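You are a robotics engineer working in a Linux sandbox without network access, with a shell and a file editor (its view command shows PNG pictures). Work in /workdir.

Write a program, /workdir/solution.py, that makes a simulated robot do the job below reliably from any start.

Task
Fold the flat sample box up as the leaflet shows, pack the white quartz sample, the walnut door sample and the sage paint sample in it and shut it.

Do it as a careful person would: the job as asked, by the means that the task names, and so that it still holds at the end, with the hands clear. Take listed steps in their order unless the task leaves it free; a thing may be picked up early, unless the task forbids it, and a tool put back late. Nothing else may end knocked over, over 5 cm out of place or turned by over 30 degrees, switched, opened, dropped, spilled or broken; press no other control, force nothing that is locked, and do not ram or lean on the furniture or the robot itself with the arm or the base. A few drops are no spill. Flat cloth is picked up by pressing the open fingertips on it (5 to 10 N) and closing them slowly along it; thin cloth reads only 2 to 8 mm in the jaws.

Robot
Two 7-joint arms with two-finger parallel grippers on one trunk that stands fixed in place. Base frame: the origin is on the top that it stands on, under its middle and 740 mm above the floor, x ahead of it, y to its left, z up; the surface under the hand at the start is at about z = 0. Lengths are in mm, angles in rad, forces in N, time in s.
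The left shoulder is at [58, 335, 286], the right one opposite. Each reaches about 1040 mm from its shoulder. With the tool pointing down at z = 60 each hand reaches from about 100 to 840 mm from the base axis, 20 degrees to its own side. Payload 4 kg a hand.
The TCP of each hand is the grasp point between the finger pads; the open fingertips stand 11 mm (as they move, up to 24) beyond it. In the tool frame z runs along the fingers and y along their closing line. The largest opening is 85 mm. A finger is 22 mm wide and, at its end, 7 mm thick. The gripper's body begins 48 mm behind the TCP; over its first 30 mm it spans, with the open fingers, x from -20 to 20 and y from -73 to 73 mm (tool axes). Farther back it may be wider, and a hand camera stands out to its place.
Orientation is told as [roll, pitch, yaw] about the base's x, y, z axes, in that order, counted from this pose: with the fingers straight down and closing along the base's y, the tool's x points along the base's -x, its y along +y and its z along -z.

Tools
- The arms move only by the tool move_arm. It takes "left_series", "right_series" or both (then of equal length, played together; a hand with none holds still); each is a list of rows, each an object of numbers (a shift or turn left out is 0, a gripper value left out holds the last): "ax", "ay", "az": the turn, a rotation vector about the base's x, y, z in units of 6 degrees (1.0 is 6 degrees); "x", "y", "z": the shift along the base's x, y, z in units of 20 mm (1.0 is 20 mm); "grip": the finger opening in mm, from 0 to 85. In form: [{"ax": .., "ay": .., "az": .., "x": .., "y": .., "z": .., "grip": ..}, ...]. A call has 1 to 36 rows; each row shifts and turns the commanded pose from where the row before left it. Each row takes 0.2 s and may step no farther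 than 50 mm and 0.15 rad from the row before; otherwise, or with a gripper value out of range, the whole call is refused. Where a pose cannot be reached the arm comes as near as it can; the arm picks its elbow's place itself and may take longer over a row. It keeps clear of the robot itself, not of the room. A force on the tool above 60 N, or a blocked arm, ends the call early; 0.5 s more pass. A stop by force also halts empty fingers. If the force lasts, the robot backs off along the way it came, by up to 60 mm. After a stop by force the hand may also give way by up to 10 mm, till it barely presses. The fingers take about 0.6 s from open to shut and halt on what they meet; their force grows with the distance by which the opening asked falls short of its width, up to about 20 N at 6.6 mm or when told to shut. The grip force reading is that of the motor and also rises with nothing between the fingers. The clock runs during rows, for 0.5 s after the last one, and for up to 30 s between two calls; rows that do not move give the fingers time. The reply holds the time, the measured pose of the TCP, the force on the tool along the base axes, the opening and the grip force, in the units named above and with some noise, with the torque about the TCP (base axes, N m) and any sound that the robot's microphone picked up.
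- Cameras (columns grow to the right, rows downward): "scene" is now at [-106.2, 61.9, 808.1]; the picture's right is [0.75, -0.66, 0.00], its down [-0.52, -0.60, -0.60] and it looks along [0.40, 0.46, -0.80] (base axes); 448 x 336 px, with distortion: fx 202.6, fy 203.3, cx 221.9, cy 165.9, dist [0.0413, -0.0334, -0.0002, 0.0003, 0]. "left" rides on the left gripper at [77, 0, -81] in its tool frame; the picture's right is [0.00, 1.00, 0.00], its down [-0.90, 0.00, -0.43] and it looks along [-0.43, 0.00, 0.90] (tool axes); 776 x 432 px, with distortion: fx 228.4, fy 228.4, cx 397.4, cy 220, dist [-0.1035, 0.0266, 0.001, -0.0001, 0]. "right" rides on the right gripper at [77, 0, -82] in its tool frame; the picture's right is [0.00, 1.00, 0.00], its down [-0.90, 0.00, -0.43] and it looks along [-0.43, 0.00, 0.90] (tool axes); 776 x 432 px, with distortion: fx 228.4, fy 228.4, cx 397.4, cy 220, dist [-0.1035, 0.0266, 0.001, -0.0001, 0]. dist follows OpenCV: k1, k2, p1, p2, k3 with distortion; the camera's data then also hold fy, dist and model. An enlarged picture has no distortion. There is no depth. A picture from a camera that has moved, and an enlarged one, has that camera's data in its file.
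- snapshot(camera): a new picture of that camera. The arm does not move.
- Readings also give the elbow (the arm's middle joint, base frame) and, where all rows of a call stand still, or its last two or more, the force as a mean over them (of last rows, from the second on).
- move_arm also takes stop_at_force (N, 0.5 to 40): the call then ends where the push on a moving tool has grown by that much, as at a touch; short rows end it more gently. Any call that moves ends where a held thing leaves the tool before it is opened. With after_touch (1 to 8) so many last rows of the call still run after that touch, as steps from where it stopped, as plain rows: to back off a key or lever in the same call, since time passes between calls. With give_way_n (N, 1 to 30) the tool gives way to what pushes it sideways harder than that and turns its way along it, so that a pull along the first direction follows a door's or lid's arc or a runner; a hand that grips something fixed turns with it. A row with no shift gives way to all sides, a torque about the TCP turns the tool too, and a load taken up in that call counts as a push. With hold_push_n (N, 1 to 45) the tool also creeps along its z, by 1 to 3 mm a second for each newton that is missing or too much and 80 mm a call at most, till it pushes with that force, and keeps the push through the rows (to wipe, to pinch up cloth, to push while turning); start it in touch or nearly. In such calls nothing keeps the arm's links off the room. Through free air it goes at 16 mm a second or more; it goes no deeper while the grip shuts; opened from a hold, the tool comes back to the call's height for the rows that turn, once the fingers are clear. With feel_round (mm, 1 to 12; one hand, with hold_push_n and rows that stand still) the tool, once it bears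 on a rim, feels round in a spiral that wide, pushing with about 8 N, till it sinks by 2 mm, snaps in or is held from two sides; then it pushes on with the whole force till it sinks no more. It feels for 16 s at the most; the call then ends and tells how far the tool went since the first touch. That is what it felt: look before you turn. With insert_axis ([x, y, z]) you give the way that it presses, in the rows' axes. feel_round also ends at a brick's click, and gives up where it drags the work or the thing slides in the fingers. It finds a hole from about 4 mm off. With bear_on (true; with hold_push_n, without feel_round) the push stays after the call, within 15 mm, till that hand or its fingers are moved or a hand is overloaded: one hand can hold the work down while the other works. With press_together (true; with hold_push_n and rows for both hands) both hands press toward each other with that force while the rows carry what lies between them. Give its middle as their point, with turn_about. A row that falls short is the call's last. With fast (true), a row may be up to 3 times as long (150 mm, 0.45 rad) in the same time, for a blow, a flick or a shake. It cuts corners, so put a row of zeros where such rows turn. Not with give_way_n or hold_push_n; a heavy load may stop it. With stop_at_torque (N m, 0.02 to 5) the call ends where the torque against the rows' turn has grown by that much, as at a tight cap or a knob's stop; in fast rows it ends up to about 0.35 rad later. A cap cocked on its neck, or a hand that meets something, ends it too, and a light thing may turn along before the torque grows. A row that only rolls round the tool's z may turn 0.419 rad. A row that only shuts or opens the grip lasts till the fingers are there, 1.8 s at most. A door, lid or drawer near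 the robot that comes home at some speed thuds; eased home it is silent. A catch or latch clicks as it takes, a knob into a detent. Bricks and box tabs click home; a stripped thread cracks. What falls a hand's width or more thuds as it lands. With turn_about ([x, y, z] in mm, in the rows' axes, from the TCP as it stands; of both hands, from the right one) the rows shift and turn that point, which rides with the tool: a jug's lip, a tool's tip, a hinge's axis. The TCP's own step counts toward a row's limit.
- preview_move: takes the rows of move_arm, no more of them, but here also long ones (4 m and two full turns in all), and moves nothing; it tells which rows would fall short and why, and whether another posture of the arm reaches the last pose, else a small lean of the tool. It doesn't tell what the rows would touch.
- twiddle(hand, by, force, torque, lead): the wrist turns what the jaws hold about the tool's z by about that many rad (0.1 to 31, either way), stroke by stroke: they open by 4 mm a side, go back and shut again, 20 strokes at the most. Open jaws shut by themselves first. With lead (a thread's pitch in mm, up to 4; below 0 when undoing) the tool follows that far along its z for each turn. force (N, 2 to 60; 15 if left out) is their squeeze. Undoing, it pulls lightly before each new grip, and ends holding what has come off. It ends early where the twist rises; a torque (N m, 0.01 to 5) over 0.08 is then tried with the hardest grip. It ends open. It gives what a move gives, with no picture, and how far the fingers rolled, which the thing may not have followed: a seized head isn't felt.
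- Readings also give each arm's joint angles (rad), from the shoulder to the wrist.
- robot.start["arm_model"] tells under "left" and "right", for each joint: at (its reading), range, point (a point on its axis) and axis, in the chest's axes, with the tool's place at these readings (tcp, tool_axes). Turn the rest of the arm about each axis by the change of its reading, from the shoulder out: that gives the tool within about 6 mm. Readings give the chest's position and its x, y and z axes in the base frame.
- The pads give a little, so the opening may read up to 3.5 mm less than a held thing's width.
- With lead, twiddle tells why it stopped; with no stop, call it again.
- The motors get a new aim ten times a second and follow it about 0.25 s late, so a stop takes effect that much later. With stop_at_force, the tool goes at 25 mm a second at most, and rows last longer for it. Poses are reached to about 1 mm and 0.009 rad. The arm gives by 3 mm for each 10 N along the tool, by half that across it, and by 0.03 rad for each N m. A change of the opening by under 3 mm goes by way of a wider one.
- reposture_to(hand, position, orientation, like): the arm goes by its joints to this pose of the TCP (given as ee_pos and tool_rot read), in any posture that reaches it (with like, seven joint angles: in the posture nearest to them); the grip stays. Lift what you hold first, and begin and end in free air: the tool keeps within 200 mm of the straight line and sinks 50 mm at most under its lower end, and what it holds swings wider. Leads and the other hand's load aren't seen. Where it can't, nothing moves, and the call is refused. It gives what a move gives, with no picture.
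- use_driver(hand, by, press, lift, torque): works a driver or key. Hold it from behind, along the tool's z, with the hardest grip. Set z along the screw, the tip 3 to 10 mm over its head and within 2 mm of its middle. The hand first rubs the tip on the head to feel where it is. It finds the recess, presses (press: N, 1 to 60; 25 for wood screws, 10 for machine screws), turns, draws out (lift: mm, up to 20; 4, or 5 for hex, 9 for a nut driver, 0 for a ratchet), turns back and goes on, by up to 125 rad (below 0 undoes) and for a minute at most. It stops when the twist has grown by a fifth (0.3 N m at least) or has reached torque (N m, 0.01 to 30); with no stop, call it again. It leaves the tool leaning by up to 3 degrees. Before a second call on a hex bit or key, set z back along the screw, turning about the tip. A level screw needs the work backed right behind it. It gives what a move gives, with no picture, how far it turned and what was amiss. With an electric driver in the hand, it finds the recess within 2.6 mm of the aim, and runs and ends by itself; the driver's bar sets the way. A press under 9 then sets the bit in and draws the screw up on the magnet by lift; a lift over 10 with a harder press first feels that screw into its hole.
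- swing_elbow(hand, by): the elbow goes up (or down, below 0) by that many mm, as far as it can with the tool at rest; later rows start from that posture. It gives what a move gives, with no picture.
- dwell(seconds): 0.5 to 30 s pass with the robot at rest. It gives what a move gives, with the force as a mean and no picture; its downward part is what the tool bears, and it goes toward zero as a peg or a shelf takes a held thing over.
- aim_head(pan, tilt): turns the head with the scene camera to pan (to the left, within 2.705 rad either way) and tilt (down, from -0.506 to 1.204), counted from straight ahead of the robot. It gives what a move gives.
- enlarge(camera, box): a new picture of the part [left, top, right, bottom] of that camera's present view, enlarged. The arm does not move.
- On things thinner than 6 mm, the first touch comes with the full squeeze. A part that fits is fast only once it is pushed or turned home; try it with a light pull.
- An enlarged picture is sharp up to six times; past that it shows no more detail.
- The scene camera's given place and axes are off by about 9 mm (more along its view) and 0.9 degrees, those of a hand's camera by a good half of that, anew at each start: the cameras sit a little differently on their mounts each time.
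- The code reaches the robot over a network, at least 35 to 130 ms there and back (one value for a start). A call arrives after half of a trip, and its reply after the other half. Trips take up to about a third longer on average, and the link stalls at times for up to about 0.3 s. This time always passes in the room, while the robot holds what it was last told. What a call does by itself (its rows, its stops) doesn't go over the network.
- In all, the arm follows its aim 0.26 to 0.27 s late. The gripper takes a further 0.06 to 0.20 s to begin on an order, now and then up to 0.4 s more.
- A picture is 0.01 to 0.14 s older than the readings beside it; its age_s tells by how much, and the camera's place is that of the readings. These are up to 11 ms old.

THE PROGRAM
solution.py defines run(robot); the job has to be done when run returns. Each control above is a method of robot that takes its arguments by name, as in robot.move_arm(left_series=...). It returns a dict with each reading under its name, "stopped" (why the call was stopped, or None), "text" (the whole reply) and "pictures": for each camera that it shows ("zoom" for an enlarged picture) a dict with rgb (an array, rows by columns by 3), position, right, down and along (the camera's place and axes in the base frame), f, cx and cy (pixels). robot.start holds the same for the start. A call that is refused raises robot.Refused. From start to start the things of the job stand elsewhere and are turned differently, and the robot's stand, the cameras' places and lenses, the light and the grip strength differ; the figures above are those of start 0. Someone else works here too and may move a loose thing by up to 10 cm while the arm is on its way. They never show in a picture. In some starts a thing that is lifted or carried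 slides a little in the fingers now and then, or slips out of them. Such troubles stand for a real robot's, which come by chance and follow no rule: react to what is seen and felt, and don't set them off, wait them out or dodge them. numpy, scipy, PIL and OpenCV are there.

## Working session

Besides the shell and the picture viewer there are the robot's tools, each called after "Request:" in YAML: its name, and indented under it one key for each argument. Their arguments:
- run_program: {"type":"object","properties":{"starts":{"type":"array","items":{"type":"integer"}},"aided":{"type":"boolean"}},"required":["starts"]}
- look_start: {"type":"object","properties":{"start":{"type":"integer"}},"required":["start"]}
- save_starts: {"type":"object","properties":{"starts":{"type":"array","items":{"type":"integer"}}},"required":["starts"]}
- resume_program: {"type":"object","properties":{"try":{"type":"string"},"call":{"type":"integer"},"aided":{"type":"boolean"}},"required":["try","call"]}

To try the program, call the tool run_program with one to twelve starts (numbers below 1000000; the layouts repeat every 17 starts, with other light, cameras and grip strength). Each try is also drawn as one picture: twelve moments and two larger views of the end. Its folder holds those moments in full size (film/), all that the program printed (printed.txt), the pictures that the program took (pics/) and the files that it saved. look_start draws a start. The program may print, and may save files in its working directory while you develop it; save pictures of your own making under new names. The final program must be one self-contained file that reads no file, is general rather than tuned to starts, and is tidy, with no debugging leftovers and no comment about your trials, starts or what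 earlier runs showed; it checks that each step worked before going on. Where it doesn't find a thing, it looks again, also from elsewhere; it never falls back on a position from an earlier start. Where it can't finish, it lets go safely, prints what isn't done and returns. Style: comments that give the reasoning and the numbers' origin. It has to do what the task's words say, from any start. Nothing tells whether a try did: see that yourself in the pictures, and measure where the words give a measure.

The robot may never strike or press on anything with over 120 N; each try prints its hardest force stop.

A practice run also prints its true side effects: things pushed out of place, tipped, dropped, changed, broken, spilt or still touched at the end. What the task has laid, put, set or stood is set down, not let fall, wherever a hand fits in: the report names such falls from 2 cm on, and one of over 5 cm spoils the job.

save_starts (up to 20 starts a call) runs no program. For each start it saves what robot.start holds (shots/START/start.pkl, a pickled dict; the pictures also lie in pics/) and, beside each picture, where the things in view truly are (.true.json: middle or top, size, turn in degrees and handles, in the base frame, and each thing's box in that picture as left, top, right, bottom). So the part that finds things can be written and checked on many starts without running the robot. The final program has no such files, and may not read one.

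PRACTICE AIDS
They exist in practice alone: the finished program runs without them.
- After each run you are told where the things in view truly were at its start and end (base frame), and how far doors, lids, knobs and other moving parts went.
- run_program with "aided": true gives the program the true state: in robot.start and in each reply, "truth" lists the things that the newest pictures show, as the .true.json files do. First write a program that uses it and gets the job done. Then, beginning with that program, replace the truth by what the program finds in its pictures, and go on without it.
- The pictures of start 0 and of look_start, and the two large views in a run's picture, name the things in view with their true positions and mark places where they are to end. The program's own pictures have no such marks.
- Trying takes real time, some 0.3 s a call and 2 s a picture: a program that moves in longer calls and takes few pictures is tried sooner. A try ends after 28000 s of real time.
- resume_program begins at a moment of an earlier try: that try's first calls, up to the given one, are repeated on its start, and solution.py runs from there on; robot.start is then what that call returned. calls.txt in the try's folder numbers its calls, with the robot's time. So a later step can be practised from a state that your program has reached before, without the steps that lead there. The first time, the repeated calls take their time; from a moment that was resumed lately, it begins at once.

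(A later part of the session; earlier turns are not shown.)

```bash
cd /workdir; cat dev/src/10_geometry.py dev/src/30_box.py
```

```text
import itertools
import re

import cv2
import numpy as np
from scipy import ndimage, optimize, sparse
from scipy.sparse import csgraph
from scipy.spatial.transform import Rotation

HANDS = ("left", "right")
OTHER = {"left": "right", "right": "left"}
EX, EY, UP = np.eye(3)
TOOL_DOWN = np.diag([-1.0, 1.0, -1.0])  # the tool's axes where tool_rot reads zero


class Trouble(Exception):
    """A step did not work; the caller may try it again or give up."""


# --------------------------------------------------------------------------- geometry

def unit(v):
    return v / np.maximum(np.linalg.norm(v, axis=-1, keepdims=True), 1e-9)


def turn(axis, degrees):
    """Rotation matrices about one axis, by one angle or by an array of them."""
    angle = np.radians(np.asarray(degrees, float))
    vectors = angle.reshape(-1, 1) * unit(np.asarray(axis, float))
    return Rotation.from_rotvec(vectors).as_matrix().reshape(angle.shape + (3, 3))


def rotvec(R):
    return Rotation.from_matrix(R.reshape(-1, 3, 3)).as_rotvec().reshape(R.shape[:-2] + (3,))


def tool_axes(z, y):
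    """The tool's rotation with the fingers along z, closing as nearly along y as can be."""
    z = unit(np.asarray(z, float))
    y = unit(y - z * (z @ y))
    return np.column_stack([np.cross(y, z), y, z])


def wrap(degrees, period=360.0):
    return (degrees + period / 2) % period - period / 2


def placed(place):
    """Rotation and shift of a place (x, y, yaw in degrees) on the table."""
    place = np.asarray(place, float)
    return turn(UP, place[..., 2]), place * [1.0, 1.0, 0.0]


class Solids:
    """A set of oriented boxes with rounded edges; a box with two zero sizes is a rod."""

    def __init__(self, items=()):
        self.items = list(items)  # each: middle, axes (columns), half sizes, rounding

    def __add__(self, other):
        return Solids(self.items + other.items)

    def moved(self, R, t):
        return Solids((R @ c + t, R @ A, h, r) for c, A, h, r in self.items)

    def distance(self, points):
        """How far each point is from the nearest solid (zero, less the rounding, inside)."""
        flat = np.ascontiguousarray(points.reshape(-1, 3).T, np.float32)
        best = np.full(flat.shape[1], 1e4, np.float32)
        for c, A, half, rounding in self.items:
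            q = np.abs(np.float32(A.T) @ flat - np.float32(A.T @ c)[:, None])
            q = np.maximum(q - np.float32(half)[:, None], 0)
            np.minimum(best, np.sqrt((q * q).sum(0)) - rounding, out=best)
        return best.reshape(points.shape[:-1])


def solid(middle, half, axes=np.eye(3), rounding=0.0):
    return np.asarray(middle, float), axes, np.asarray(half, float), rounding


def gap_between(a, radii_a, b, radii_b):
    """Smallest gap between sphere sets a (n, s, 3) and b (m, t, 3), as an n by m table."""
    fa, fb = np.float32(a.reshape(-1, 3)), np.float32(b.reshape(-1, 3))
    squared = (fa * fa).sum(1)[:, None] + (fb * fb).sum(1) - 2 * fa @ fb.T
    gaps = np.sqrt(np.maximum(squared, 0)).reshape(a.shape[:2] + b.shape[:2])
    gaps -= np.float32(radii_b)
    return (gaps.min(3) - np.float32(radii_a)[:, None]).min(1)


# --------------------------------------------------------------------------- the box

# The blank, measured in pictures of it. Its frame: origin under the middle of the floor,
# x toward the front wall, z up. The card is 3 mm thick and creases in its middle plane.
CARD = 3.0
FLOOR_X, FLOOR_Y, WALL = 96.5, 91.5, 50.0
TOP_X, INNER_X, INNER_END = 147.7, 154.4, 201.0
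LID_X, FLAP_X, FLAP_END = -147.6, -330.8, -374.0
LID_Y, WING_END = 87.7, 131.5
EAR_X, EAR = 93.0, 57.0
SIDES = {"left": -1, "right": 1}


def make_panels():
    """name: parent, a point of the crease, the way from it to the free edge, the outline."""
    def mirrored(half):
        return half + [(x, -y) for x, y in reversed(half)]

    panels = {
        "floor": (None, (0, 0), (1, 0), mirrored([(-FLOOR_X, FLOOR_Y), (FLOOR_X, FLOOR_Y)])),
        "front wall": ("floor", (FLOOR_X, 0), (1, 0),
                       mirrored([(FLOOR_X, FLOOR_Y), (TOP_X, FLOOR_Y)])),
        "wall top": ("front wall", (TOP_X, 0), (1, 0), mirrored([(TOP_X, 88), (INNER_X, 88)])),
        "inner wall": ("wall top", (INNER_X, 0), (1, 0),
                       mirrored([(INNER_X, 88), (INNER_END, 86)])),
        "back wall": ("floor", (-FLOOR_X, 0), (-1, 0),
                      mirrored([(LID_X, FLOOR_Y), (-FLOOR_X, FLOOR_Y)])),
        "lid": ("back wall", (LID_X, 0), (-1, 0), mirrored([(FLAP_X, LID_Y), (LID_X, LID_Y)])),
        "lid flap": ("lid", (FLAP_X, 0), (-1, 0), mirrored([(FLAP_END, 71), (FLAP_X, 83)])),
    }
    for side, s in SIDES.items():
        hinge, edge = s * FLOOR_Y, s * (FLOOR_Y + WALL)
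        panels[side + " side"] = ("floor", (0, hinge), (0, s), [
            (-EAR_X, hinge), (EAR_X, hinge), (EAR_X, edge), (-EAR_X, edge)])
        for end, e in (("front", 1), ("back", -1)):
            panels[f"{side} {end} ear"] = (side + " side", (e * EAR_X, s * 116), (e, 0), [
                (e * x, s * y) for x, y in [(EAR_X, 94), (EAR_X + EAR, 94), (EAR_X + EAR, 127),
                                            (134, 138), (EAR_X, 139.5)]])
        panels[side + " lid wing"] = ("lid", (-240, s * LID_Y), (0, s), [
            (x, s * y) for x, y in [(-150, LID_Y), (-156, 99), (-170, 112), (-197, 126),
                                    (-222, WING_END), (-307, WING_END), (-324, LID_Y)]])
    return panels


PANELS = make_panels()
EARS = [name for name in PANELS if name.endswith("ear")]
WINGS = [side + " lid wing" for side in SIDES]
ROLL = ["front wall", "wall top", "inner wall"]


def crease(name):
    """A point of a panel's crease, the way to its free edge and the axis that folds it up."""
    _, point, out, _ = PANELS[name]
    out = np.array([*out, 0.0])
    return np.array([*point, CARD / 2]), out, np.cross(out, UP)


def outline(name, height=CARD / 2):
    return np.array([(x, y, height) for x, y in PANELS[name][3]], float)


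def panel_frames(angles):
    """For each panel the rotation and shift from its flat place to its folded one."""
    frames = {"floor": (np.eye(3), np.zeros(3))}
    for name, (parent, *_) in PANELS.items():
        if parent:
            point, _, axis = crease(name)
            R, t = frames[parent]
            fold = turn(axis, angles.get(name, 0.0))
            frames[name] = (R @ fold, t + R @ (point - fold @ point))
    return frames


def raised_solids(angles, without=()):
    """The panels that stand off the table, in the box's frame."""
    items = []
    for name, (R, t) in panel_frames(angles).items():
        flat = outline(name)
        if name not in without and (flat @ R.T + t)[:, 2].max() > 6:
            low, high = flat.min(0), flat.max(0)
            items.append(solid(R @ (low + high) / 2 + t, (high - low) / 2, R, CARD / 2))
    return Solids(items)


def box_points(angles, spacing=22.0):
    """Points all along the panels' edges, in the box's frame."""
    points = []
    for name, (R, t) in panel_frames(angles).items():
        corners = outline(name) @ R.T + t
        for a, b in zip(corners, np.roll(corners, -1, 0)):
            count = int(np.linalg.norm(b - a) / spacing) + 1
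            points.append(np.linspace(a, b, count, endpoint=False))
    return np.vstack(points)
```

```bash
cd /workdir; cat dev/src/20_arm.py dev/src/40_plan.py
```

```text
# --------------------------------------------------------------------------- the arms

TIP = 24.0  # the shut fingertips stand this far beyond the TCP
TIP_HALF = np.array([11.0, 7.0])  # half sizes of the shut pair of fingertips, tool x and y

# Spheres round the hand, measured in pictures of it: x, y when shut, y when open, z, radius
# (tool frame). The first FINGER_SPHERES are the fingers' ends, which are meant to touch things.
HAND_SPHERES = np.array(
    [(0, s * shut, s * wide, z, r) for shut, wide, z, r in
     [(1, 47, 14, 10), (2, 50, 0, 12), (14, 52, -20, 16), (30, 58, -40, 19), (43, 57, -59, 20),
      (24, 52, -78, 22)] for s in (-1, 1)]
    + [(0, 0, 0, -66, 24), (0, 0, 0, -110, 40), (0, 0, 0, -150, 44), (84, 0, 0, -97, 24),
       (54, 0, 0, -100, 22), (-36, 0, 0, -104, 26), (54, 24, 24, -155, 28),
       (54, -24, -24, -155, 28), (0, 0, 0, -200, 42), (0, 0, 0, -255, 44), (0, 0, 0, -309, 52)],
    float)
FINGER_SPHERES = 4
# Spheres along the forearm (wrist to elbow) and the upper arm (elbow to shoulder).
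FOREARM = np.array([0.2, 0.4, 0.6, 0.8, 1.0])
UPPER_ARM = np.array([0.17, 0.34, 0.51, 0.68])
HAND_RADII = HAND_SPHERES[:, 4]
LINK_RADII = np.array([44, 44, 46, 50, 62, 54, 52, 52, 54], float)
RADII = np.r_[HAND_RADII, LINK_RADII]


def tip_reach(opening):
    """How far the fingertips stand beyond the TCP: they swing on links 57.5 mm long."""
    return np.sqrt(57.5 ** 2 - (np.asarray(opening) / 2 - 5.5) ** 2) - 33.2


def hand_spheres(P, R, opening):
    """Middles of the hand's spheres for TCP poses of any batch shape."""
    share = np.broadcast_to(np.asarray(opening, float) / 85.0, P.shape[:-1])[..., None]
    x, shut, wide, z = HAND_SPHERES[:, :4].T
    shorter = (TIP - tip_reach(85.0 * share)) * (z > -10)
    local = np.stack([x + 0 * share, shut + (wide - shut) * share, z - shorter], -1)
    return P[..., None, :] + local @ np.swapaxes(R, -1, -2)


class Arm:
    """Kinematics of one arm, from the model that the robot reports; all of it takes batches."""

    def __init__(self, start, hand):
        model = start["arm_model"][hand]
        chest = np.array(start["chest position"], float)
        points = np.vstack([model["point"], model["tcp"]]) + chest
        axes, tool = np.array(model["axis"], float), np.array(model["tool_axes"], float).T
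        for i in range(6, -1, -1):  # undo the joints: the arm then points straight up
            back = turn(axes[i], -np.degrees(model["at"][i]))
            points[i + 1:] = points[i] + (points[i + 1:] - points[i]) @ back.T
            axes[i + 1:] = axes[i + 1:] @ back.T
            tool = back @ tool
        self.foot, self.offsets, self.tool = points[0], np.diff(points, axis=0), tool
        self.signs = np.sign(axes.sum(1))  # the joints turn about z and y by turns
        self.limits = np.array(model["range"], float)
        self.shoulder = np.array([points[0, 0], points[0, 1], points[1, 2]])
        self.upper, self.fore, self.hand = np.diff(points[[1, 3, 5, 7], 2])

    def forward(self, q):
        """Points on the joints' axes, these axes, and the TCP's position and rotation."""
        q = np.asarray(q, float) * self.signs
        X, Y, Z = (np.broadcast_to(e, q.shape[:-1] + (3,)) for e in np.eye(3))
        at, points, axes = self.foot + 0 * X, [], []
        for i in range(7):
            c, s = np.cos(q[..., i, None]), np.sin(q[..., i, None])
            points.append(at)
            axes.append((Y if i % 2 else Z) * self.signs[i])
            if i % 2:
                X, Z = c * X - s * Z, s * X + c * Z
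            else:
                X, Y = c * X + s * Y, c * Y - s * X
            at = at + X * self.offsets[i, 0] + Y * self.offsets[i, 1] + Z * self.offsets[i, 2]
        return np.stack(points, -2), np.stack(axes, -2), at, np.stack([X, Y, Z], -1) @ self.tool

    def step(self, q, P, R):
        """One least-motion step toward a pose, which is how the robot picks its elbow's place."""
        points, axes, at, rot = self.forward(q)
        J = np.concatenate([np.cross(axes, at[..., None, :] - points) / 1000, axes], -1)
        twist = 0.5 * np.cross(rot, np.broadcast_to(R, rot.shape), axis=-2).sum(-1)
        error = np.concatenate([(P - at) / 1000, twist], -1)
        gain = np.linalg.solve(np.swapaxes(J, -1, -2) @ J + 2e-5 * np.eye(6), error[..., None])
        return q + np.clip((J @ gain)[..., 0], -0.4, 0.4), np.abs(error).max(-1)

    def follow(self, q, P, R):
        """Joint angles along a finely cut tool path (batch, k, ...), and whether it kept to it."""
        path, kept = [], True
        for k in range(P.shape[-2]):
            for _ in range(3):
                q, error = self.step(q, P[..., k, :], R[..., k, :, :])
            path.append(q)
            kept = kept & (error < 0.004)
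        return np.stack(path, -2), kept

    def elbow(self, P, R, swivel):
        """Wrist, elbow, and the room (mm) left to the limits of the elbow and wrist joints."""
        wrist = P - self.hand * R[..., 2]
        span = np.linalg.norm(wrist - self.shoulder, axis=-1, keepdims=True)
        line = (wrist - self.shoulder) / span
        along = np.minimum((self.upper ** 2 - self.fore ** 2 + span ** 2) / (2 * span), self.upper)
        high = unit(UP - line * line[..., 2:])
        aside = np.cos(swivel) * high + np.sin(swivel) * np.cross(line, high)
        elbow = self.shoulder + along * line + np.sqrt(np.maximum(
            self.upper ** 2 - along ** 2, 0)) * aside
        bend = np.arccos(np.clip((unit(wrist - elbow) * R[..., 2]).sum(-1), -1, 1))
        span = span[..., 0]
        # The folded elbow holds the wrist 243 mm from the shoulder, the straight one 735 mm.
        room = np.minimum(np.minimum(span - 243, 722 - span), (self.limits[5, 1] - bend) * 150)
        return wrist, elbow, room

    def postures(self, P, R, swivel):
        """The two sets of joint angles (wrist flipped or not) for one pose and elbow place."""
        wrist, elbow, _ = self.elbow(P, R, swivel)
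        upper, fore = unit(elbow - self.shoulder), unit(wrist - elbow)
        a1, a2 = np.arctan2(upper[1], upper[0]), np.arccos(upper[2])
        if upper[:2] @ (wrist - self.shoulder)[:2] < 0:  # the upper arm leans back
            a1, a2 = a1 + np.pi, -a2
        F = Rotation.from_euler("ZY", [a1, a2]).as_matrix()
        f = F.T @ fore
        a3, a4 = np.arctan2(f[1], f[0]), np.arccos(np.clip(f[2], -1, 1))
        M = (F @ Rotation.from_euler("ZY", [a3, a4]).as_matrix()).T @ R @ self.tool.T
        a5, a6 = np.arctan2(M[1, 2], M[0, 2]), np.arccos(np.clip(M[2, 2], -1, 1))
        a7 = np.arctan2(M[2, 1], -M[2, 0])
        q = np.array([[a1, a2, a3, a4, a5, a6, a7], [a1, a2, a3, a4, a5 + np.pi, -a6, a7 + np.pi]])
        q = wrap(q * self.signs, 2 * np.pi)
        for _ in range(5):  # takes up the links' small sideways offsets
            q, _ = self.step(q, P, R)
        return q

    def link_spheres(self, wrist, elbow):
        wrist, elbow = wrist[..., None, :], elbow[..., None, :]
        return np.concatenate([wrist + FOREARM[:, None] * (elbow - wrist),
                               elbow + UPPER_ARM[:, None] * (self.shoulder - elbow)], -2)

    def spheres(self, q, opening):
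        points, _, P, R = self.forward(q)
        links = self.link_spheres(points[..., 5, :], points[..., 3, :])
        return np.concatenate([hand_spheres(P, R, opening), links], -2)

    def joint_room(self, q):
        """Room to the nearest joint limit, as mm at 150 mm from the joint."""
        return 150 * np.minimum(q - self.limits[:, 0], self.limits[:, 1] - q).min(-1)


# --------------------------------------------------------------------------- planning

SWIVELS = (0.0, -0.45, 0.45)  # elbow places that are tried, in rad from its highest
MARGIN = 8.0  # least room (mm) between the spheres and the furniture, or to a joint's limit
ARM_GAP = 14.0  # least room between the two arms

# The robot's own fixed parts: the arms' columns, the head's foot, its bracket, pole and head.
ROBOT_BODY = Solids([
    solid((60, 330, 145), (0, 0, 145), rounding=52),
    solid((60, -330, 145), (0, 0, 145), rounding=52),
    solid((0, 0, 30), (0, 0, 30), rounding=50),
    solid((-9, 0, 105), (76, 20, 15), rounding=10),
    solid((-79, 0, 452), (0, 0, 357), turn(EY, -13.1), 34),
    solid((-150, 0, 790), (0, 0, 0), rounding=150)])


def densify(P, R, opening, step, angle=0.13):
    """Cuts a path of poses into steps of at most `step` mm and `angle` rad, without the first."""
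    opening = np.broadcast_to(np.asarray(opening, float), len(P))
    parts = [[], [], []]
    for k in range(1, len(P)):
        swing = rotvec(R[k] @ R[k - 1].T)
        count = int(np.ceil(max(np.linalg.norm(P[k] - P[k - 1]) / step,
                                np.linalg.norm(swing) / angle, 1)))
        t = np.arange(1, count + 1) / count
        parts[0].append(P[k - 1] + t[:, None] * (P[k] - P[k - 1]))
        parts[1].append(Rotation.from_rotvec(t[:, None] * swing).as_matrix() @ R[k - 1])
        parts[2].append(opening[k - 1] + t * (opening[k] - opening[k - 1]))
    return [np.concatenate(part) for part in parts]


class Ways:
    """The ways in which a hand could make one stroke: its key poses, in the frame of the work.

    `make(*choice)` gives the poses and openings for each of `choices`, (cost, choice) pairs.
    Ways in which the hand would meet the table or `beside` are left out at once.
    """

    def __init__(self, make, choices, beside=Solids(), room=3.0):
        choices = list(choices)
        P, R, opening = (np.array(a, float) for a in zip(*(make(*c) for _, c in choices)))
        balls = hand_spheres(P, R, opening)
        free = np.minimum(beside.distance(balls), balls[..., 2]) - HAND_RADII
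        keep = np.flatnonzero(free[..., FINGER_SPHERES:].min((1, 2)) > room)
        self.P, self.R, self.opening, self.balls = P[keep], R[keep], opening[keep], balls[keep]
        self.cost = np.array([choices[i][0] for i in keep], float)
        self.choices = [choices[i][1] for i in keep]

    def rate(self, arm, place, room, raised, margin):
        """The ways open to an arm, best first: their numbers, swivels, scores and spheres."""
        R, t = placed(place)
        P, rot = self.P @ R.T + t, R @ self.R
        span = np.linalg.norm(P - arm.hand * rot[..., 2] - arm.shoulder, axis=-1)
        index = np.flatnonzero(((span > 243 + margin) & (span < 722 - margin)).all(1))
        balls = self.balls[index] @ R.T + t
        free = (room.distance(balls) - HAND_RADII).min((1, 2), initial=1e3)
        index, balls, free = (a[free > margin] for a in (index, balls, free))
        found = []
        for swivel in SWIVELS:
            wrist, elbow, spare = arm.elbow(P[index], rot[index], swivel)
            links = arm.link_spheres(wrist, elbow)
            clear = np.minimum((room + raised).distance(links), links[..., 2]) - LINK_RADII
            least = np.minimum(free, np.minimum(clear.min(2), spare).min(1, initial=1e3))
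            score = np.minimum(least, 30) - self.cost[index] - 8 * abs(swivel)
            found.append([a[least > margin] for a in (
                index, np.full(len(index), swivel), score, np.concatenate([balls, links], -2))])
        found = [np.concatenate(a) for a in zip(*found)]
        order = np.argsort(-found[2], kind="stable")
        return [a[order] for a in found]

    def path(self, index, place):
        R, t = placed(place)
        return self.P[index] @ R.T + t, R @ self.R[index], self.opening[index]


class Step:
    """One piece of work: what the working hand does, and where the other may hold the box down."""

    def __init__(self, name, work, hold, swept, raised, after):
        self.name, self.work, self.hold = name, work, hold
        self.swept = swept  # the panels in all their stages, which the holding hand keeps off
        self.raised = raised  # standing panels, which the arms have to pass
        self.after = after  # the creases' angles that it should leave

    def pairs(self, arms, place, room, margin=MARGIN):
        """Who does what and how, best first: (score, worker, way, swivel, hold, swivel)."""
        raised = self.raised.moved(*placed(place))
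        found = []
        for worker in HANDS:
            ways, swivels, scores, balls = self.work.rate(arms[worker], place, room, raised, margin)
            if not len(ways):
                continue
            if self.hold is None:
                found += [(s, worker, w, v, None, None) for w, v, s in zip(ways, swivels, scores)]
                continue
            holds = self.hold.rate(arms[OTHER[worker]], place, room, raised, margin)
            if not len(holds[0]):
                continue
            # A spread of each hand's ways is compared, to keep the table of gaps small.
            mine, theirs = spread(len(ways), 10), spread(len(holds[0]), 60)
            swept = balls[mine].reshape(len(mine), -1, 3)
            gaps = gap_between(swept, np.tile(RADII, balls.shape[1]), holds[3][theirs, -1], RADII)
            total = scores[mine, None] + holds[2][theirs] + 0.5 * np.minimum(gaps, 50)
            for i, j in zip(*np.nonzero(gaps > ARM_GAP + margin - MARGIN)):
                found.append((total[i, j], worker, ways[mine[i]], swivels[mine[i]],
                              holds[0][theirs[j]], holds[1][theirs[j]]))
        return sorted(found, key=lambda pair: -pair[0])


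def spread(count, most):
    """At most `most` indices below `count`, thickest near the start."""
    if count <= most:
        return np.arange(count)
    t = np.arange(most)
    return t + ((count - most) * (t / (most - 1)) ** 2).astype(int)


def posture_room(arm, q, opening, around, working=False):
    """Least room (mm) of postures to the table, `around`, the joints' ends and the arm itself."""
    balls = arm.spheres(q, opening)
    height = balls[..., 2].copy()
    if working:
        height[..., :len(HAND_RADII)] = 1e3  # the hand's own height is part of the stroke
    free = np.minimum(around.distance(balls), height) - RADII
    hand, upper = balls[..., :len(HAND_RADII) - 2, None, :], balls[..., None, -len(UPPER_ARM):, :]
    own = np.linalg.norm(hand - upper, axis=-1) - HAND_RADII[:-2, None] - RADII[-len(UPPER_ARM):]
    return np.minimum(np.minimum(free.min(-1), own.min((-1, -2))), arm.joint_room(q) + MARGIN / 2)


def arm_solids(arm, q, opening):
    """An arm at rest as an obstacle to the other one."""
    return Solids(solid(c, (0, 0, 0), rounding=r + ARM_GAP - MARGIN)
                  for c, r in zip(arm.spheres(q, opening), RADII))


def joint_line(a, b, step=0.05):
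    return np.linspace(a, b, int(np.abs(b - a).max() / step) + 2)


def find_route(arm, start, goal, room_of, rng):
    """Joint waypoints round everything that room_of sees, or None: two trees grown to meet."""
    ends = room_of(np.array([start, goal])) - 1.5

    def free(a, b):
        # Away from its ends a route keeps twice the usual room, since it is driven fast.
        line = joint_line(a, b)
        gone = np.stack([np.abs(line - q).max(1) for q in (start, goal)], 1)
        return (room_of(line) > np.minimum(ends + 40 * gone, 2 * MARGIN).min(1)).all()

    def raised(q, by):
        _, _, P, R = arm.forward(q)
        P = P + np.linspace(0, by, 8)[:, None] * UP
        return arm.follow(q, P, np.broadcast_to(R, (8, 3, 3)))[0][-1]

    if free(start, goal):
        return [start, goal]
    trees = [[(start, None)], [(goal, None)]]
    for tree in trees:  # straight up is nearly always the way out
        for by in (70, 70, 80, 80):
            higher = raised(tree[-1][0], by)
            if free(tree[-1][0], higher):
                tree.append((higher, len(tree) - 1))

    def branch(tree, i):
        return [] if i is None else branch(tree, tree[i][1]) + [tree[i][0]]

    def meeting():
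        for i, j in sorted(itertools.product(*(range(len(t)) for t in trees)), key=sum):
            yield i, j
        for n in range(900):
            side = n % 2
            aim = start + rng.random() * (goal - start) + rng.normal(0, 0.3 + n / 600, 7)
            near = int(np.argmin([np.abs(q - aim).max() for q, _ in trees[side]]))
            base = trees[side][near][0]
            new = base + (aim - base) * min(1, 0.5 / np.abs(aim - base).max())
            if free(base, new):
                trees[side].append((new, near))
                other = int(np.argmin([np.abs(q - new).max() for q, _ in trees[1 - side]]))
                yield (other, len(trees[1]) - 1) if side else (len(trees[0]) - 1, other)

    for i, j in meeting():
        if free(trees[0][i][0], trees[1][j][0]):
            route = branch(trees[0], i) + branch(trees[1], j)[::-1]
            short = [0]
            while short[-1] < len(route) - 1:
                short.append(next(k for k in range(len(route) - 1, short[-1], -1)
                                  if k == short[-1] + 1 or free(route[short[-1]], route[k])))
            return [route[k] for k in short]
    return None
```

```bash
cd /workdir; cat dev/src/45_strokes.py dev/src/50_motion.py
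```

```text
# --------------------------------------------------------------------------- the strokes

HOVER = 78.0  # fingertip height that clears the standing walls
LEANS = (0, -12, 12, -24, 24, -34, 34)


def hold_ways(spots, beside):
    """Shut fingertips press the card on the table; they lean only the way that they are stiff."""
    def make(spot, heading, lean, roll):
        R = turn(UP, heading) @ turn(EY, lean) @ turn(UP, roll) @ TOOL_DOWN
        low = np.abs(R[2, :2]) @ TIP_HALF
        tip = np.array([(*spot, HOVER), (*spot, CARD)]) + low * UP
        return tip - TIP * R[:, 2], [R, R], [0, 0]

    choices = [(lean * 0.25 + lean ** 2 / 200 + 2 * (roll > 0), (spot, heading, lean, roll))
               for spot in spots for heading in range(0, 360, 30) for lean in (0, 14, 27, 38)
               for roll in (0, 180) if lean or not roll]
    return Ways(make, choices, beside, room=8.0)


class EdgeStroke:
    """Shut fingertips that work on a panel from beyond its free edge, narrow side first.

    Points are (way out from the crease, height) of the fingertips' leading lower edge.
    """

    def __init__(self, name, along, lean, flip):
        point, self.out, axis = crease(name)
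        self.origin = point * [1, 1, 0] + along * axis
        self.R = turn(self.out, lean) @ tool_axes(-UP, flip * axis)
        self.edge = (TIP * self.R[:, 2] - TIP_HALF[0] * self.out
                     - TIP_HALF[1] * abs(self.R[2, 1]) * UP)

    def poses(self, points):
        points = np.array(points, float)
        P = self.origin + points[:, :1] * self.out + points[:, 1:] * UP - self.edge
        return P, np.repeat(self.R[None], len(P), 0), np.zeros(len(P))


def push_points(length, deepest, under=14.0):
    """Where the fingertips go to push a slightly raised panel over to `deepest` degrees.

    Up to the upright their side bears on the panel's edge, then their end on its back.
    """
    points = [(length + 14, 2.0), (length - 4, 2.0)]
    for a in np.radians(np.linspace(36, deepest, int((deepest - 36) / 9) + 2)):
        radius = length - under * np.clip((np.degrees(a) - 70) / 25, 0, 1)
        drop = under * np.clip((95 - np.degrees(a)) / 25, 0, 1)
        points.append((radius * np.cos(a) + CARD / 2 * np.sin(a),
                       CARD / 2 * (1 - np.cos(a)) + radius * np.sin(a) - drop))
    return points


def edge_ways(name, points, alongs, beside):
    """Ways for an EdgeStroke through `points`, from and to a place above the walls."""
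    points = np.array(points, float)
    keys = points[np.linspace(0, len(points) - 1, 4).astype(int)]
    keys = np.vstack([(keys[0, 0] + 8, HOVER), (keys[0, 0] + 8, 0), keys[1:],
                      (keys[-1, 0], HOVER + 10)])
    choices = [(abs(lean) * 0.2 + lean ** 2 / 150 + abs(along) * 0.04, (along, lean, flip))
               for along in alongs for lean in LEANS for flip in (-1, 1)]
    return Ways(lambda *choice: EdgeStroke(name, *choice).poses(keys), choices, beside)


def ear_path(name, angles, sweep, heading, lean, roll):
    """The side of the shut fingers takes an ear round its upright crease, through `sweep`."""
    R = turn(UP, heading) @ turn(EY, lean) @ turn(UP, roll) @ TOOL_DOWN
    side, shift = panel_frames(angles)[PANELS[name][0]]
    point, out, axis = crease(name)
    point[1] = np.sign(point[1]) * (FLOOR_Y + 25)  # half way up: the linkage clears the walls
    fingers = np.array(list(itertools.product((-11, 11), (-7, 7), (0, -24)))) @ R.T
    tips = []
    for angle in sweep:
        fold = side @ turn(axis, angle)
        back = -fold[:, 2]
        standoff = CARD / 2 - (fingers @ back).min()
        tips.append(side @ point + shift + 38 * fold @ out + standoff * back)
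    tips = np.array(tips)
    tips[:, 2] = 25 + np.abs(R[2, :2]) @ TIP_HALF
    tips = np.vstack([tips[0] * [1, 1, 0] + HOVER * UP, tips, tips[-1] * [1, 1, 0] + HOVER * UP])
    return tips - TIP * R[:, 2], np.repeat(R[None], len(tips), 0), np.zeros(len(tips))


def ear_ways(name, angles, sweep, beside):
    choices = [(lean * 0.25 + lean ** 2 / 150, (heading, lean, roll))
               for heading in range(0, 360, 45) for lean in (0, 14, 26)
               for roll in (0, 90, 180, 270) if lean or not roll]
    return Ways(lambda *choice: ear_path(name, angles, sweep, *choice), choices, beside)


def stand_path(name, along, lean, flip):
    """The side of the shut fingers pushes a side wall from outside to just past the upright."""
    return EdgeStroke(name, along, lean, flip).poses(
        [(24, HOVER), (24, 30), (-5, 30), (14, 34), (14, HOVER)])


def stand_ways(name, beside):
    choices = [(abs(lean) * 0.2 + lean ** 2 / 150 + abs(along) * 0.04, (name, along, lean, flip))
               for along in (0, -55, 55) for lean in LEANS for flip in (-1, 1)]
    return Ways(stand_path, choices, beside)


def jaw_poses(lines, lean, flip):
    """Poses of jaws that close across the front wall, leaning along it by `lean`.

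    Each line: the outer fingertip's place (out from the front crease, height), the tool's tilt
    outward and the opening.
    """
    P, R = [], []
    for x, z, tilt, opening in lines:
        upright = turn(EY, tilt) @ tool_axes(-UP, flip * EX)
        middle = np.array([FLOOR_X + x, 0, z]) - opening / 2 * flip * upright[:, 1]
        leaning = upright @ turn(EY, lean * flip)
        P.append(middle - TIP_HALF[0] * abs(np.sin(np.radians(lean))) * upright[:, 2] / 2
                 - tip_reach(opening) * leaning[:, 2])
        R.append(leaning)
    return np.array(P), np.array(R), np.array(lines, float)[:, 3]


def jaw_ways(lines, beside):
    choices = [(abs(lean) * 0.3 + lean ** 2 / 100, (lean, flip))
               for lean in LEANS[:5] for flip in (-1, 1)]
    return Ways(lambda *choice: jaw_poses(lines, *choice), choices, beside)


def inner_wall_line(angles):
    """The inner wall's crease and its free edge, each as (out from the front crease, height)."""
    R, t = panel_frames(angles)["inner wall"]
    ends = np.array([(INNER_X, 0, CARD / 2), (INNER_END, 0, CARD / 2)]) @ R.T + t
    return ends[:, [0, 2]] - [FLOOR_X, 0]


def raise_lines(angles):
    """The jaws take the upright inner wall and lift the front wall by it, round its crease."""
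    def line(wall, tilt, opening, above=0.0):
        root = inner_wall_line({**angles, "front wall": wall})[0]
        sine, cosine = np.sin(np.radians(tilt)), np.cos(np.radians(tilt))
        tip = root + (22 + above) * np.array([sine, cosine]) + opening / 2 * np.array([cosine, -sine])
        return *tip, tilt, opening

    start = angles.get("front wall", 0)
    arc = zip(np.linspace(start, 52, 6), np.linspace(-6, -10, 6))
    return ([line(start, -6, 34, 50), line(start, -6, 34)] + [line(*a, 0) for a in arc]
            + [line(52, -10, 0), line(40, -10, 70), line(40, -10, 70, 40)])


def roll_lines(angles):
    """The open jaws come over the wall top aslant. The outer finger stands the front wall up and
    keeps it so, while the inner one comes down on the inner wall's back and takes it round."""
    root, edge = inner_wall_line(angles)
    across, along = np.array([0.766, -0.643]), np.array([0.643, 0.766])  # at a tilt of 40 degrees
    tip = (root + edge) / 2 + 40 * across
    tip = tip + along * (max(root[1] - 18, 10) - tip[1]) / along[1]
    return [(*(tip + 80 * along), 40, 80), (*tip, 40, 80), (26, 26, 40, 80), (0, 46, 40, 80),
            (0, 46, 40, 33), (0, 42, 25, 27), (0, 37, 10, 22), (0.5, 32, 0, 16), (1.5, 24, 0, 10),
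            (11.5, HOVER + 5, 0, 30)]


# Seating the roll: the open hand stands askew along the front wall. Its lower fingertip (these
# points) holds the wall upright from outside, while the higher one presses the wall top down.
SEAT_PATH = np.array([(166, 80), (160, 31), (138, 33), (120, 39), (109.5, 43), (109.5, 32),
                      (109.5, 80)], float)


def seat_path(side, flip):
    across = unit(np.array([-0.175, side, 0.25]))
    R = tool_axes(across * across[2] - UP, flip * across)
    lower = np.insert(SEAT_PATH, 1, -44.0 * side, axis=1)
    return (lower + 46 * across - tip_reach(85) * R[:, 2], np.repeat(R[None], len(lower), 0),
            np.full(len(lower), 85.0))


def seat_ways():
    return Ways(seat_path, [(0, (side, flip)) for side in (-1, 1) for flip in (-1, 1)])


# How deep each crease is folded, and where it then comes to rest: card springs back to about
# 0.58 of its deepest fold less 6 degrees. The sides yield only 143 degrees, as their ears then
# bear on the flat walls. The front wall goes no farther than the ears behind it.
DEEPEST = {"side": 168.0, "ear": 156.0, "inner wall": 168.0, "front wall": 86.0, "wing": 168.0,
           "flap": 168.0}
ALONGS = {"side": (0, -50, 50), "inner wall": (0,), "front wall": (0,), "wing": (0, -22, 22),
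          "flap": (0, -35, 35)}
FLOOR_SPOTS = [(0, 0), (-50, -45), (-50, 45), (50, -45), (50, 45)]
LID_SPOTS = [(-240, 0), (-190, -40), (-190, 40), (-290, -40), (-290, 40), (-175, 0)]


def kind_of(name):
    return name if name in DEEPEST else name.split()[-1]


def rest_angle(deepest):
    return 0.58 * deepest - 6


def panel_length(name):
    """From a crease to the edge that is pushed: the front wall's is the inner wall's crease."""
    point, out, _ = crease(name)
    if name == "front wall":
        return INNER_X - FLOOR_X + CARD / 2
    return ((outline(name) - point) @ out).max()


def make_step(kind, name, angles):
    """A step of this kind on the named panel, with the box standing as `angles` say."""
    moving = ROLL if name in ROLL else [name] + [ear for ear in EARS if PANELS[ear][0] == name]
    beside = raised_solids(angles, without=moving)
    stages = [{name: 90}]
    if kind in ("crease", "ear"):
        deepest = DEEPEST[kind_of(name)]
        stages.append({name: deepest})
    if kind == "crease":
        work = edge_ways(name, push_points(panel_length(name), deepest), ALONGS[kind_of(name)], beside)
    elif kind == "ear":
        work = ear_ways(name, angles, [angles.get(name, 0) - 22, 40, 100, deepest], beside)
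    elif kind == "stand":
        work = stand_ways(name, beside)
    elif kind == "raise":
        work = jaw_ways(raise_lines(angles), beside)
    elif kind == "roll":
        work = jaw_ways(roll_lines(angles), beside)
    else:
        work = seat_ways()
    swept = sum((raised_solids({**angles, **stage}, set(PANELS) - set(moving))
                 for stage in stages), raised_solids(angles))
    spots = LID_SPOTS if name in LID_STEPS else FLOOR_SPOTS
    return Step(name, work, hold_ways(spots, swept), swept, Solids(), None)


TRAY_STEPS = [("crease", "left side"), ("crease", "right side"), ("ear", "right back ear"),
              ("ear", "right front ear"), ("stand", "right side"), ("ear", "left front ear"),
              ("ear", "left back ear"), ("stand", "left side"), ("crease", "inner wall"),
              ("raise", "front wall"), ("roll", "front wall"), ("seat", "front wall")]
LID_STEPS = WINGS + ["lid flap"]


# --------------------------------------------------------------------------- moving

class Hands:
    """Sends paths of TCP poses to the robot and keeps its newest readings."""

    def __init__(self, robot):
        self.robot, self.reply = robot, robot.start
        self.arms = {hand: Arm(robot.start, hand) for hand in HANDS}
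        self.aim = {hand: self.pose(hand) for hand in HANDS}  # rows count from the last aim
        self.passed = 0  # how many of its poses the last stopped move had passed
        self.grip = {hand: min(self.width(hand), 85.0) for hand in HANDS}

    def pose(self, hand):
        angles = self.reply[hand + "_tool_rot"]
        return (np.array(self.reply[hand + "_ee_pos"], float),
                Rotation.from_euler("xyz", angles).as_matrix() @ TOOL_DOWN)

    def joints(self, hand):
        return np.array(self.reply[hand + "_joint angles"], float)

    def force(self, hand):
        return np.array(self.reply[hand + "_ft_force"], float)

    def width(self, hand):
        return float(self.reply[hand + "_grip_width"])

    def move(self, hand, P, R=None, opening=None, step=45.0, angle=0.14, **options):
        """Goes through the poses in rows of at most `step` mm; tells why it stopped, if it did."""
        P = np.reshape(P, (-1, 3))
        R = np.broadcast_to(self.aim[hand][1] if R is None else R, (len(P), 3, 3))
        opening = np.broadcast_to(self.grip[hand] if opening is None else opening, len(P))
        keys = (np.vstack([self.aim[hand][0], P]), np.concatenate([self.aim[hand][1][None], R]))
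        numbers = densify(*keys, np.arange(len(P) + 1), step, angle)[2]
        P, R, opening = densify(*keys, np.r_[self.grip[hand], opening], step, angle)
        done = 0
        while done < len(P):
            rows, (at, facing) = [], self.aim[hand]
            for k in range(done, min(done + 36, len(P))):
                values = np.r_[(P[k] - at) / 20, np.degrees(rotvec(R[k] @ facing.T)) / 6]
                rows.append(dict(zip(("x", "y", "z", "ax", "ay", "az"), values.tolist())))
                # The jaws take a step of under 3 mm by way of a wider opening, so gather those.
                change = abs(opening[k] - self.grip[hand])
                if change >= 3.5 or (change > 0.5 and k == len(P) - 1):
                    rows[-1]["grip"] = self.grip[hand] = float(np.clip(opening[k], 0, 85))
                at, facing = P[k], R[k]
            done += len(rows)
            self.reply = self.robot.move_arm(**{hand + "_series": rows}, **options)
            self.aim[hand] = at, facing
            why = self.reply["stopped"] or ("out of reach" in self.reply["text"] and "out of reach")
            # A stop or a kept push shifts the robot's aim; in free air it is where the hand is.
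            astray = (np.linalg.norm(self.force(hand)) < 3
                      and np.linalg.norm(self.pose(hand)[0] - at) > 3)
            if why or astray or "hold_push_n" in options:
                self.aim[hand] = self.pose(hand)
            if why:
                row = re.search(r"in row (\d+)", why)
                at_row = done - len(rows) + (int(row.group(1)) - 1 if row else 0)
                self.passed = int(np.ceil(numbers[min(at_row, len(P) - 1)] - 1e-6)) - 1
                self.grip[hand] = float(opening[min(at_row, len(P) - 1)])
                return why
        return None

    def must_move(self, hand, P, R=None, opening=None, **options):
        why = self.move(hand, P, R, opening, **options)
        if why:
            raise Trouble(f"the {hand} hand was stopped: {why}")

    def work(self, hand, P, R, opening, **options):
        """Goes through poses in which card may come and go between the fingers.

        The robot stops when it does, as if it had dropped something; the path then goes on.
        """
        for _ in range(8):
            why = self.move(hand, P, R, opening, **options)
            if not why:
                return
            if "left the tool" not in why:
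                break
            P, R, opening = P[self.passed:], R[self.passed:], opening[self.passed:]
        raise Trouble(f"the {hand} hand was stopped: {why}")

    def shift(self, hand, by, **options):
        return self.move(hand, self.aim[hand][0] + by, **options)

    def wait(self, hand, rows=2, **options):
        """Rows that stand still: the arm catches up, and the force is read as a mean."""
        return self.move(hand, np.tile(self.aim[hand][0], (rows, 1)), **options)

    def set_grip(self, hand, opening):
        self.grip[hand] = float(opening)
        self.reply = self.robot.move_arm(**{hand + "_series": [{"grip": float(opening)}]})

    def reposture(self, hand, q):
        _, _, P, R = self.arms[hand].forward(q)
        angles = Rotation.from_matrix(R @ TOOL_DOWN).as_euler("xyz")
        try:
            self.reply = self.robot.reposture_to(hand=hand, position=P.tolist(),
                                                 orientation=angles.tolist(), like=q.tolist())
        except self.robot.Refused as refusal:
            raise Trouble(f"the {hand} arm refused a posture: {refusal}")
        self.aim[hand] = self.pose(hand)
        if self.reply["stopped"]:
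            raise Trouble(f"the {hand} arm was stopped: {self.reply['stopped']}")

    def travel(self, hand, goal, around, rng, opening=None):
        """Takes an arm through free air to the posture `goal`; False if there is no route."""
        arm = self.arms[hand]
        widths = {self.grip[hand], self.grip[hand] if opening is None else opening}

        def room_of(q):
            return np.min([posture_room(arm, q, width, around) for width in widths], axis=0)

        start = self.joints(hand)
        route = find_route(arm, start, goal, room_of, rng)
        if route is None:
            return False
        line = np.vstack([joint_line(a, b, 0.06)[1:] for a, b in zip(route, route[1:])])
        _, _, P, R = arm.forward(line)
        # Rows are three times as quick as reposture_to, but the elbow then goes its own way.
        drifted, kept = arm.follow(start, P, R)
        rest = joint_line(drifted[-1], goal)
        least = min(MARGIN + 4, room_of(np.array([start, goal])).min() - 3)
        if (kept and np.abs(goal - drifted[-1]).max() < 0.8
                and room_of(np.vstack([drifted, rest])).min() > least):
            keys = row_indices(P, R)
            self.must_move(hand, P[keys], R[keys], opening, step=49.0, angle=0.148)
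            if np.abs(self.joints(hand) - goal).max() > 0.12:
                self.reposture(hand, goal)
        else:
            if opening is not None and abs(opening - self.grip[hand]) > 1:
                self.set_grip(hand, opening)
            for a, b in zip(route, route[1:]):
                # In short pieces, so that it has no cause to pick a path of its own.
                _, _, P, _ = arm.forward(joint_line(a, b))
                pieces = int(np.linalg.norm(np.diff(P, axis=0), axis=1).sum() / 250) + 1
                for q in np.linspace(a, b, pieces + 1)[1:]:
                    self.reposture(hand, q)
        return True


def row_indices(P, R):
    """Thins a finely cut path out to the poses that one row each can reach."""
    keys, last = [0], 0
    for k in range(1, len(P) - 1):
        turned = np.linalg.norm(rotvec(R[k + 1] @ R[last].T))
        if np.linalg.norm(P[k + 1] - P[last]) > 48 or turned > 0.145:
            keys.append(k)
            last = k
    return keys + [len(P) - 1]
```

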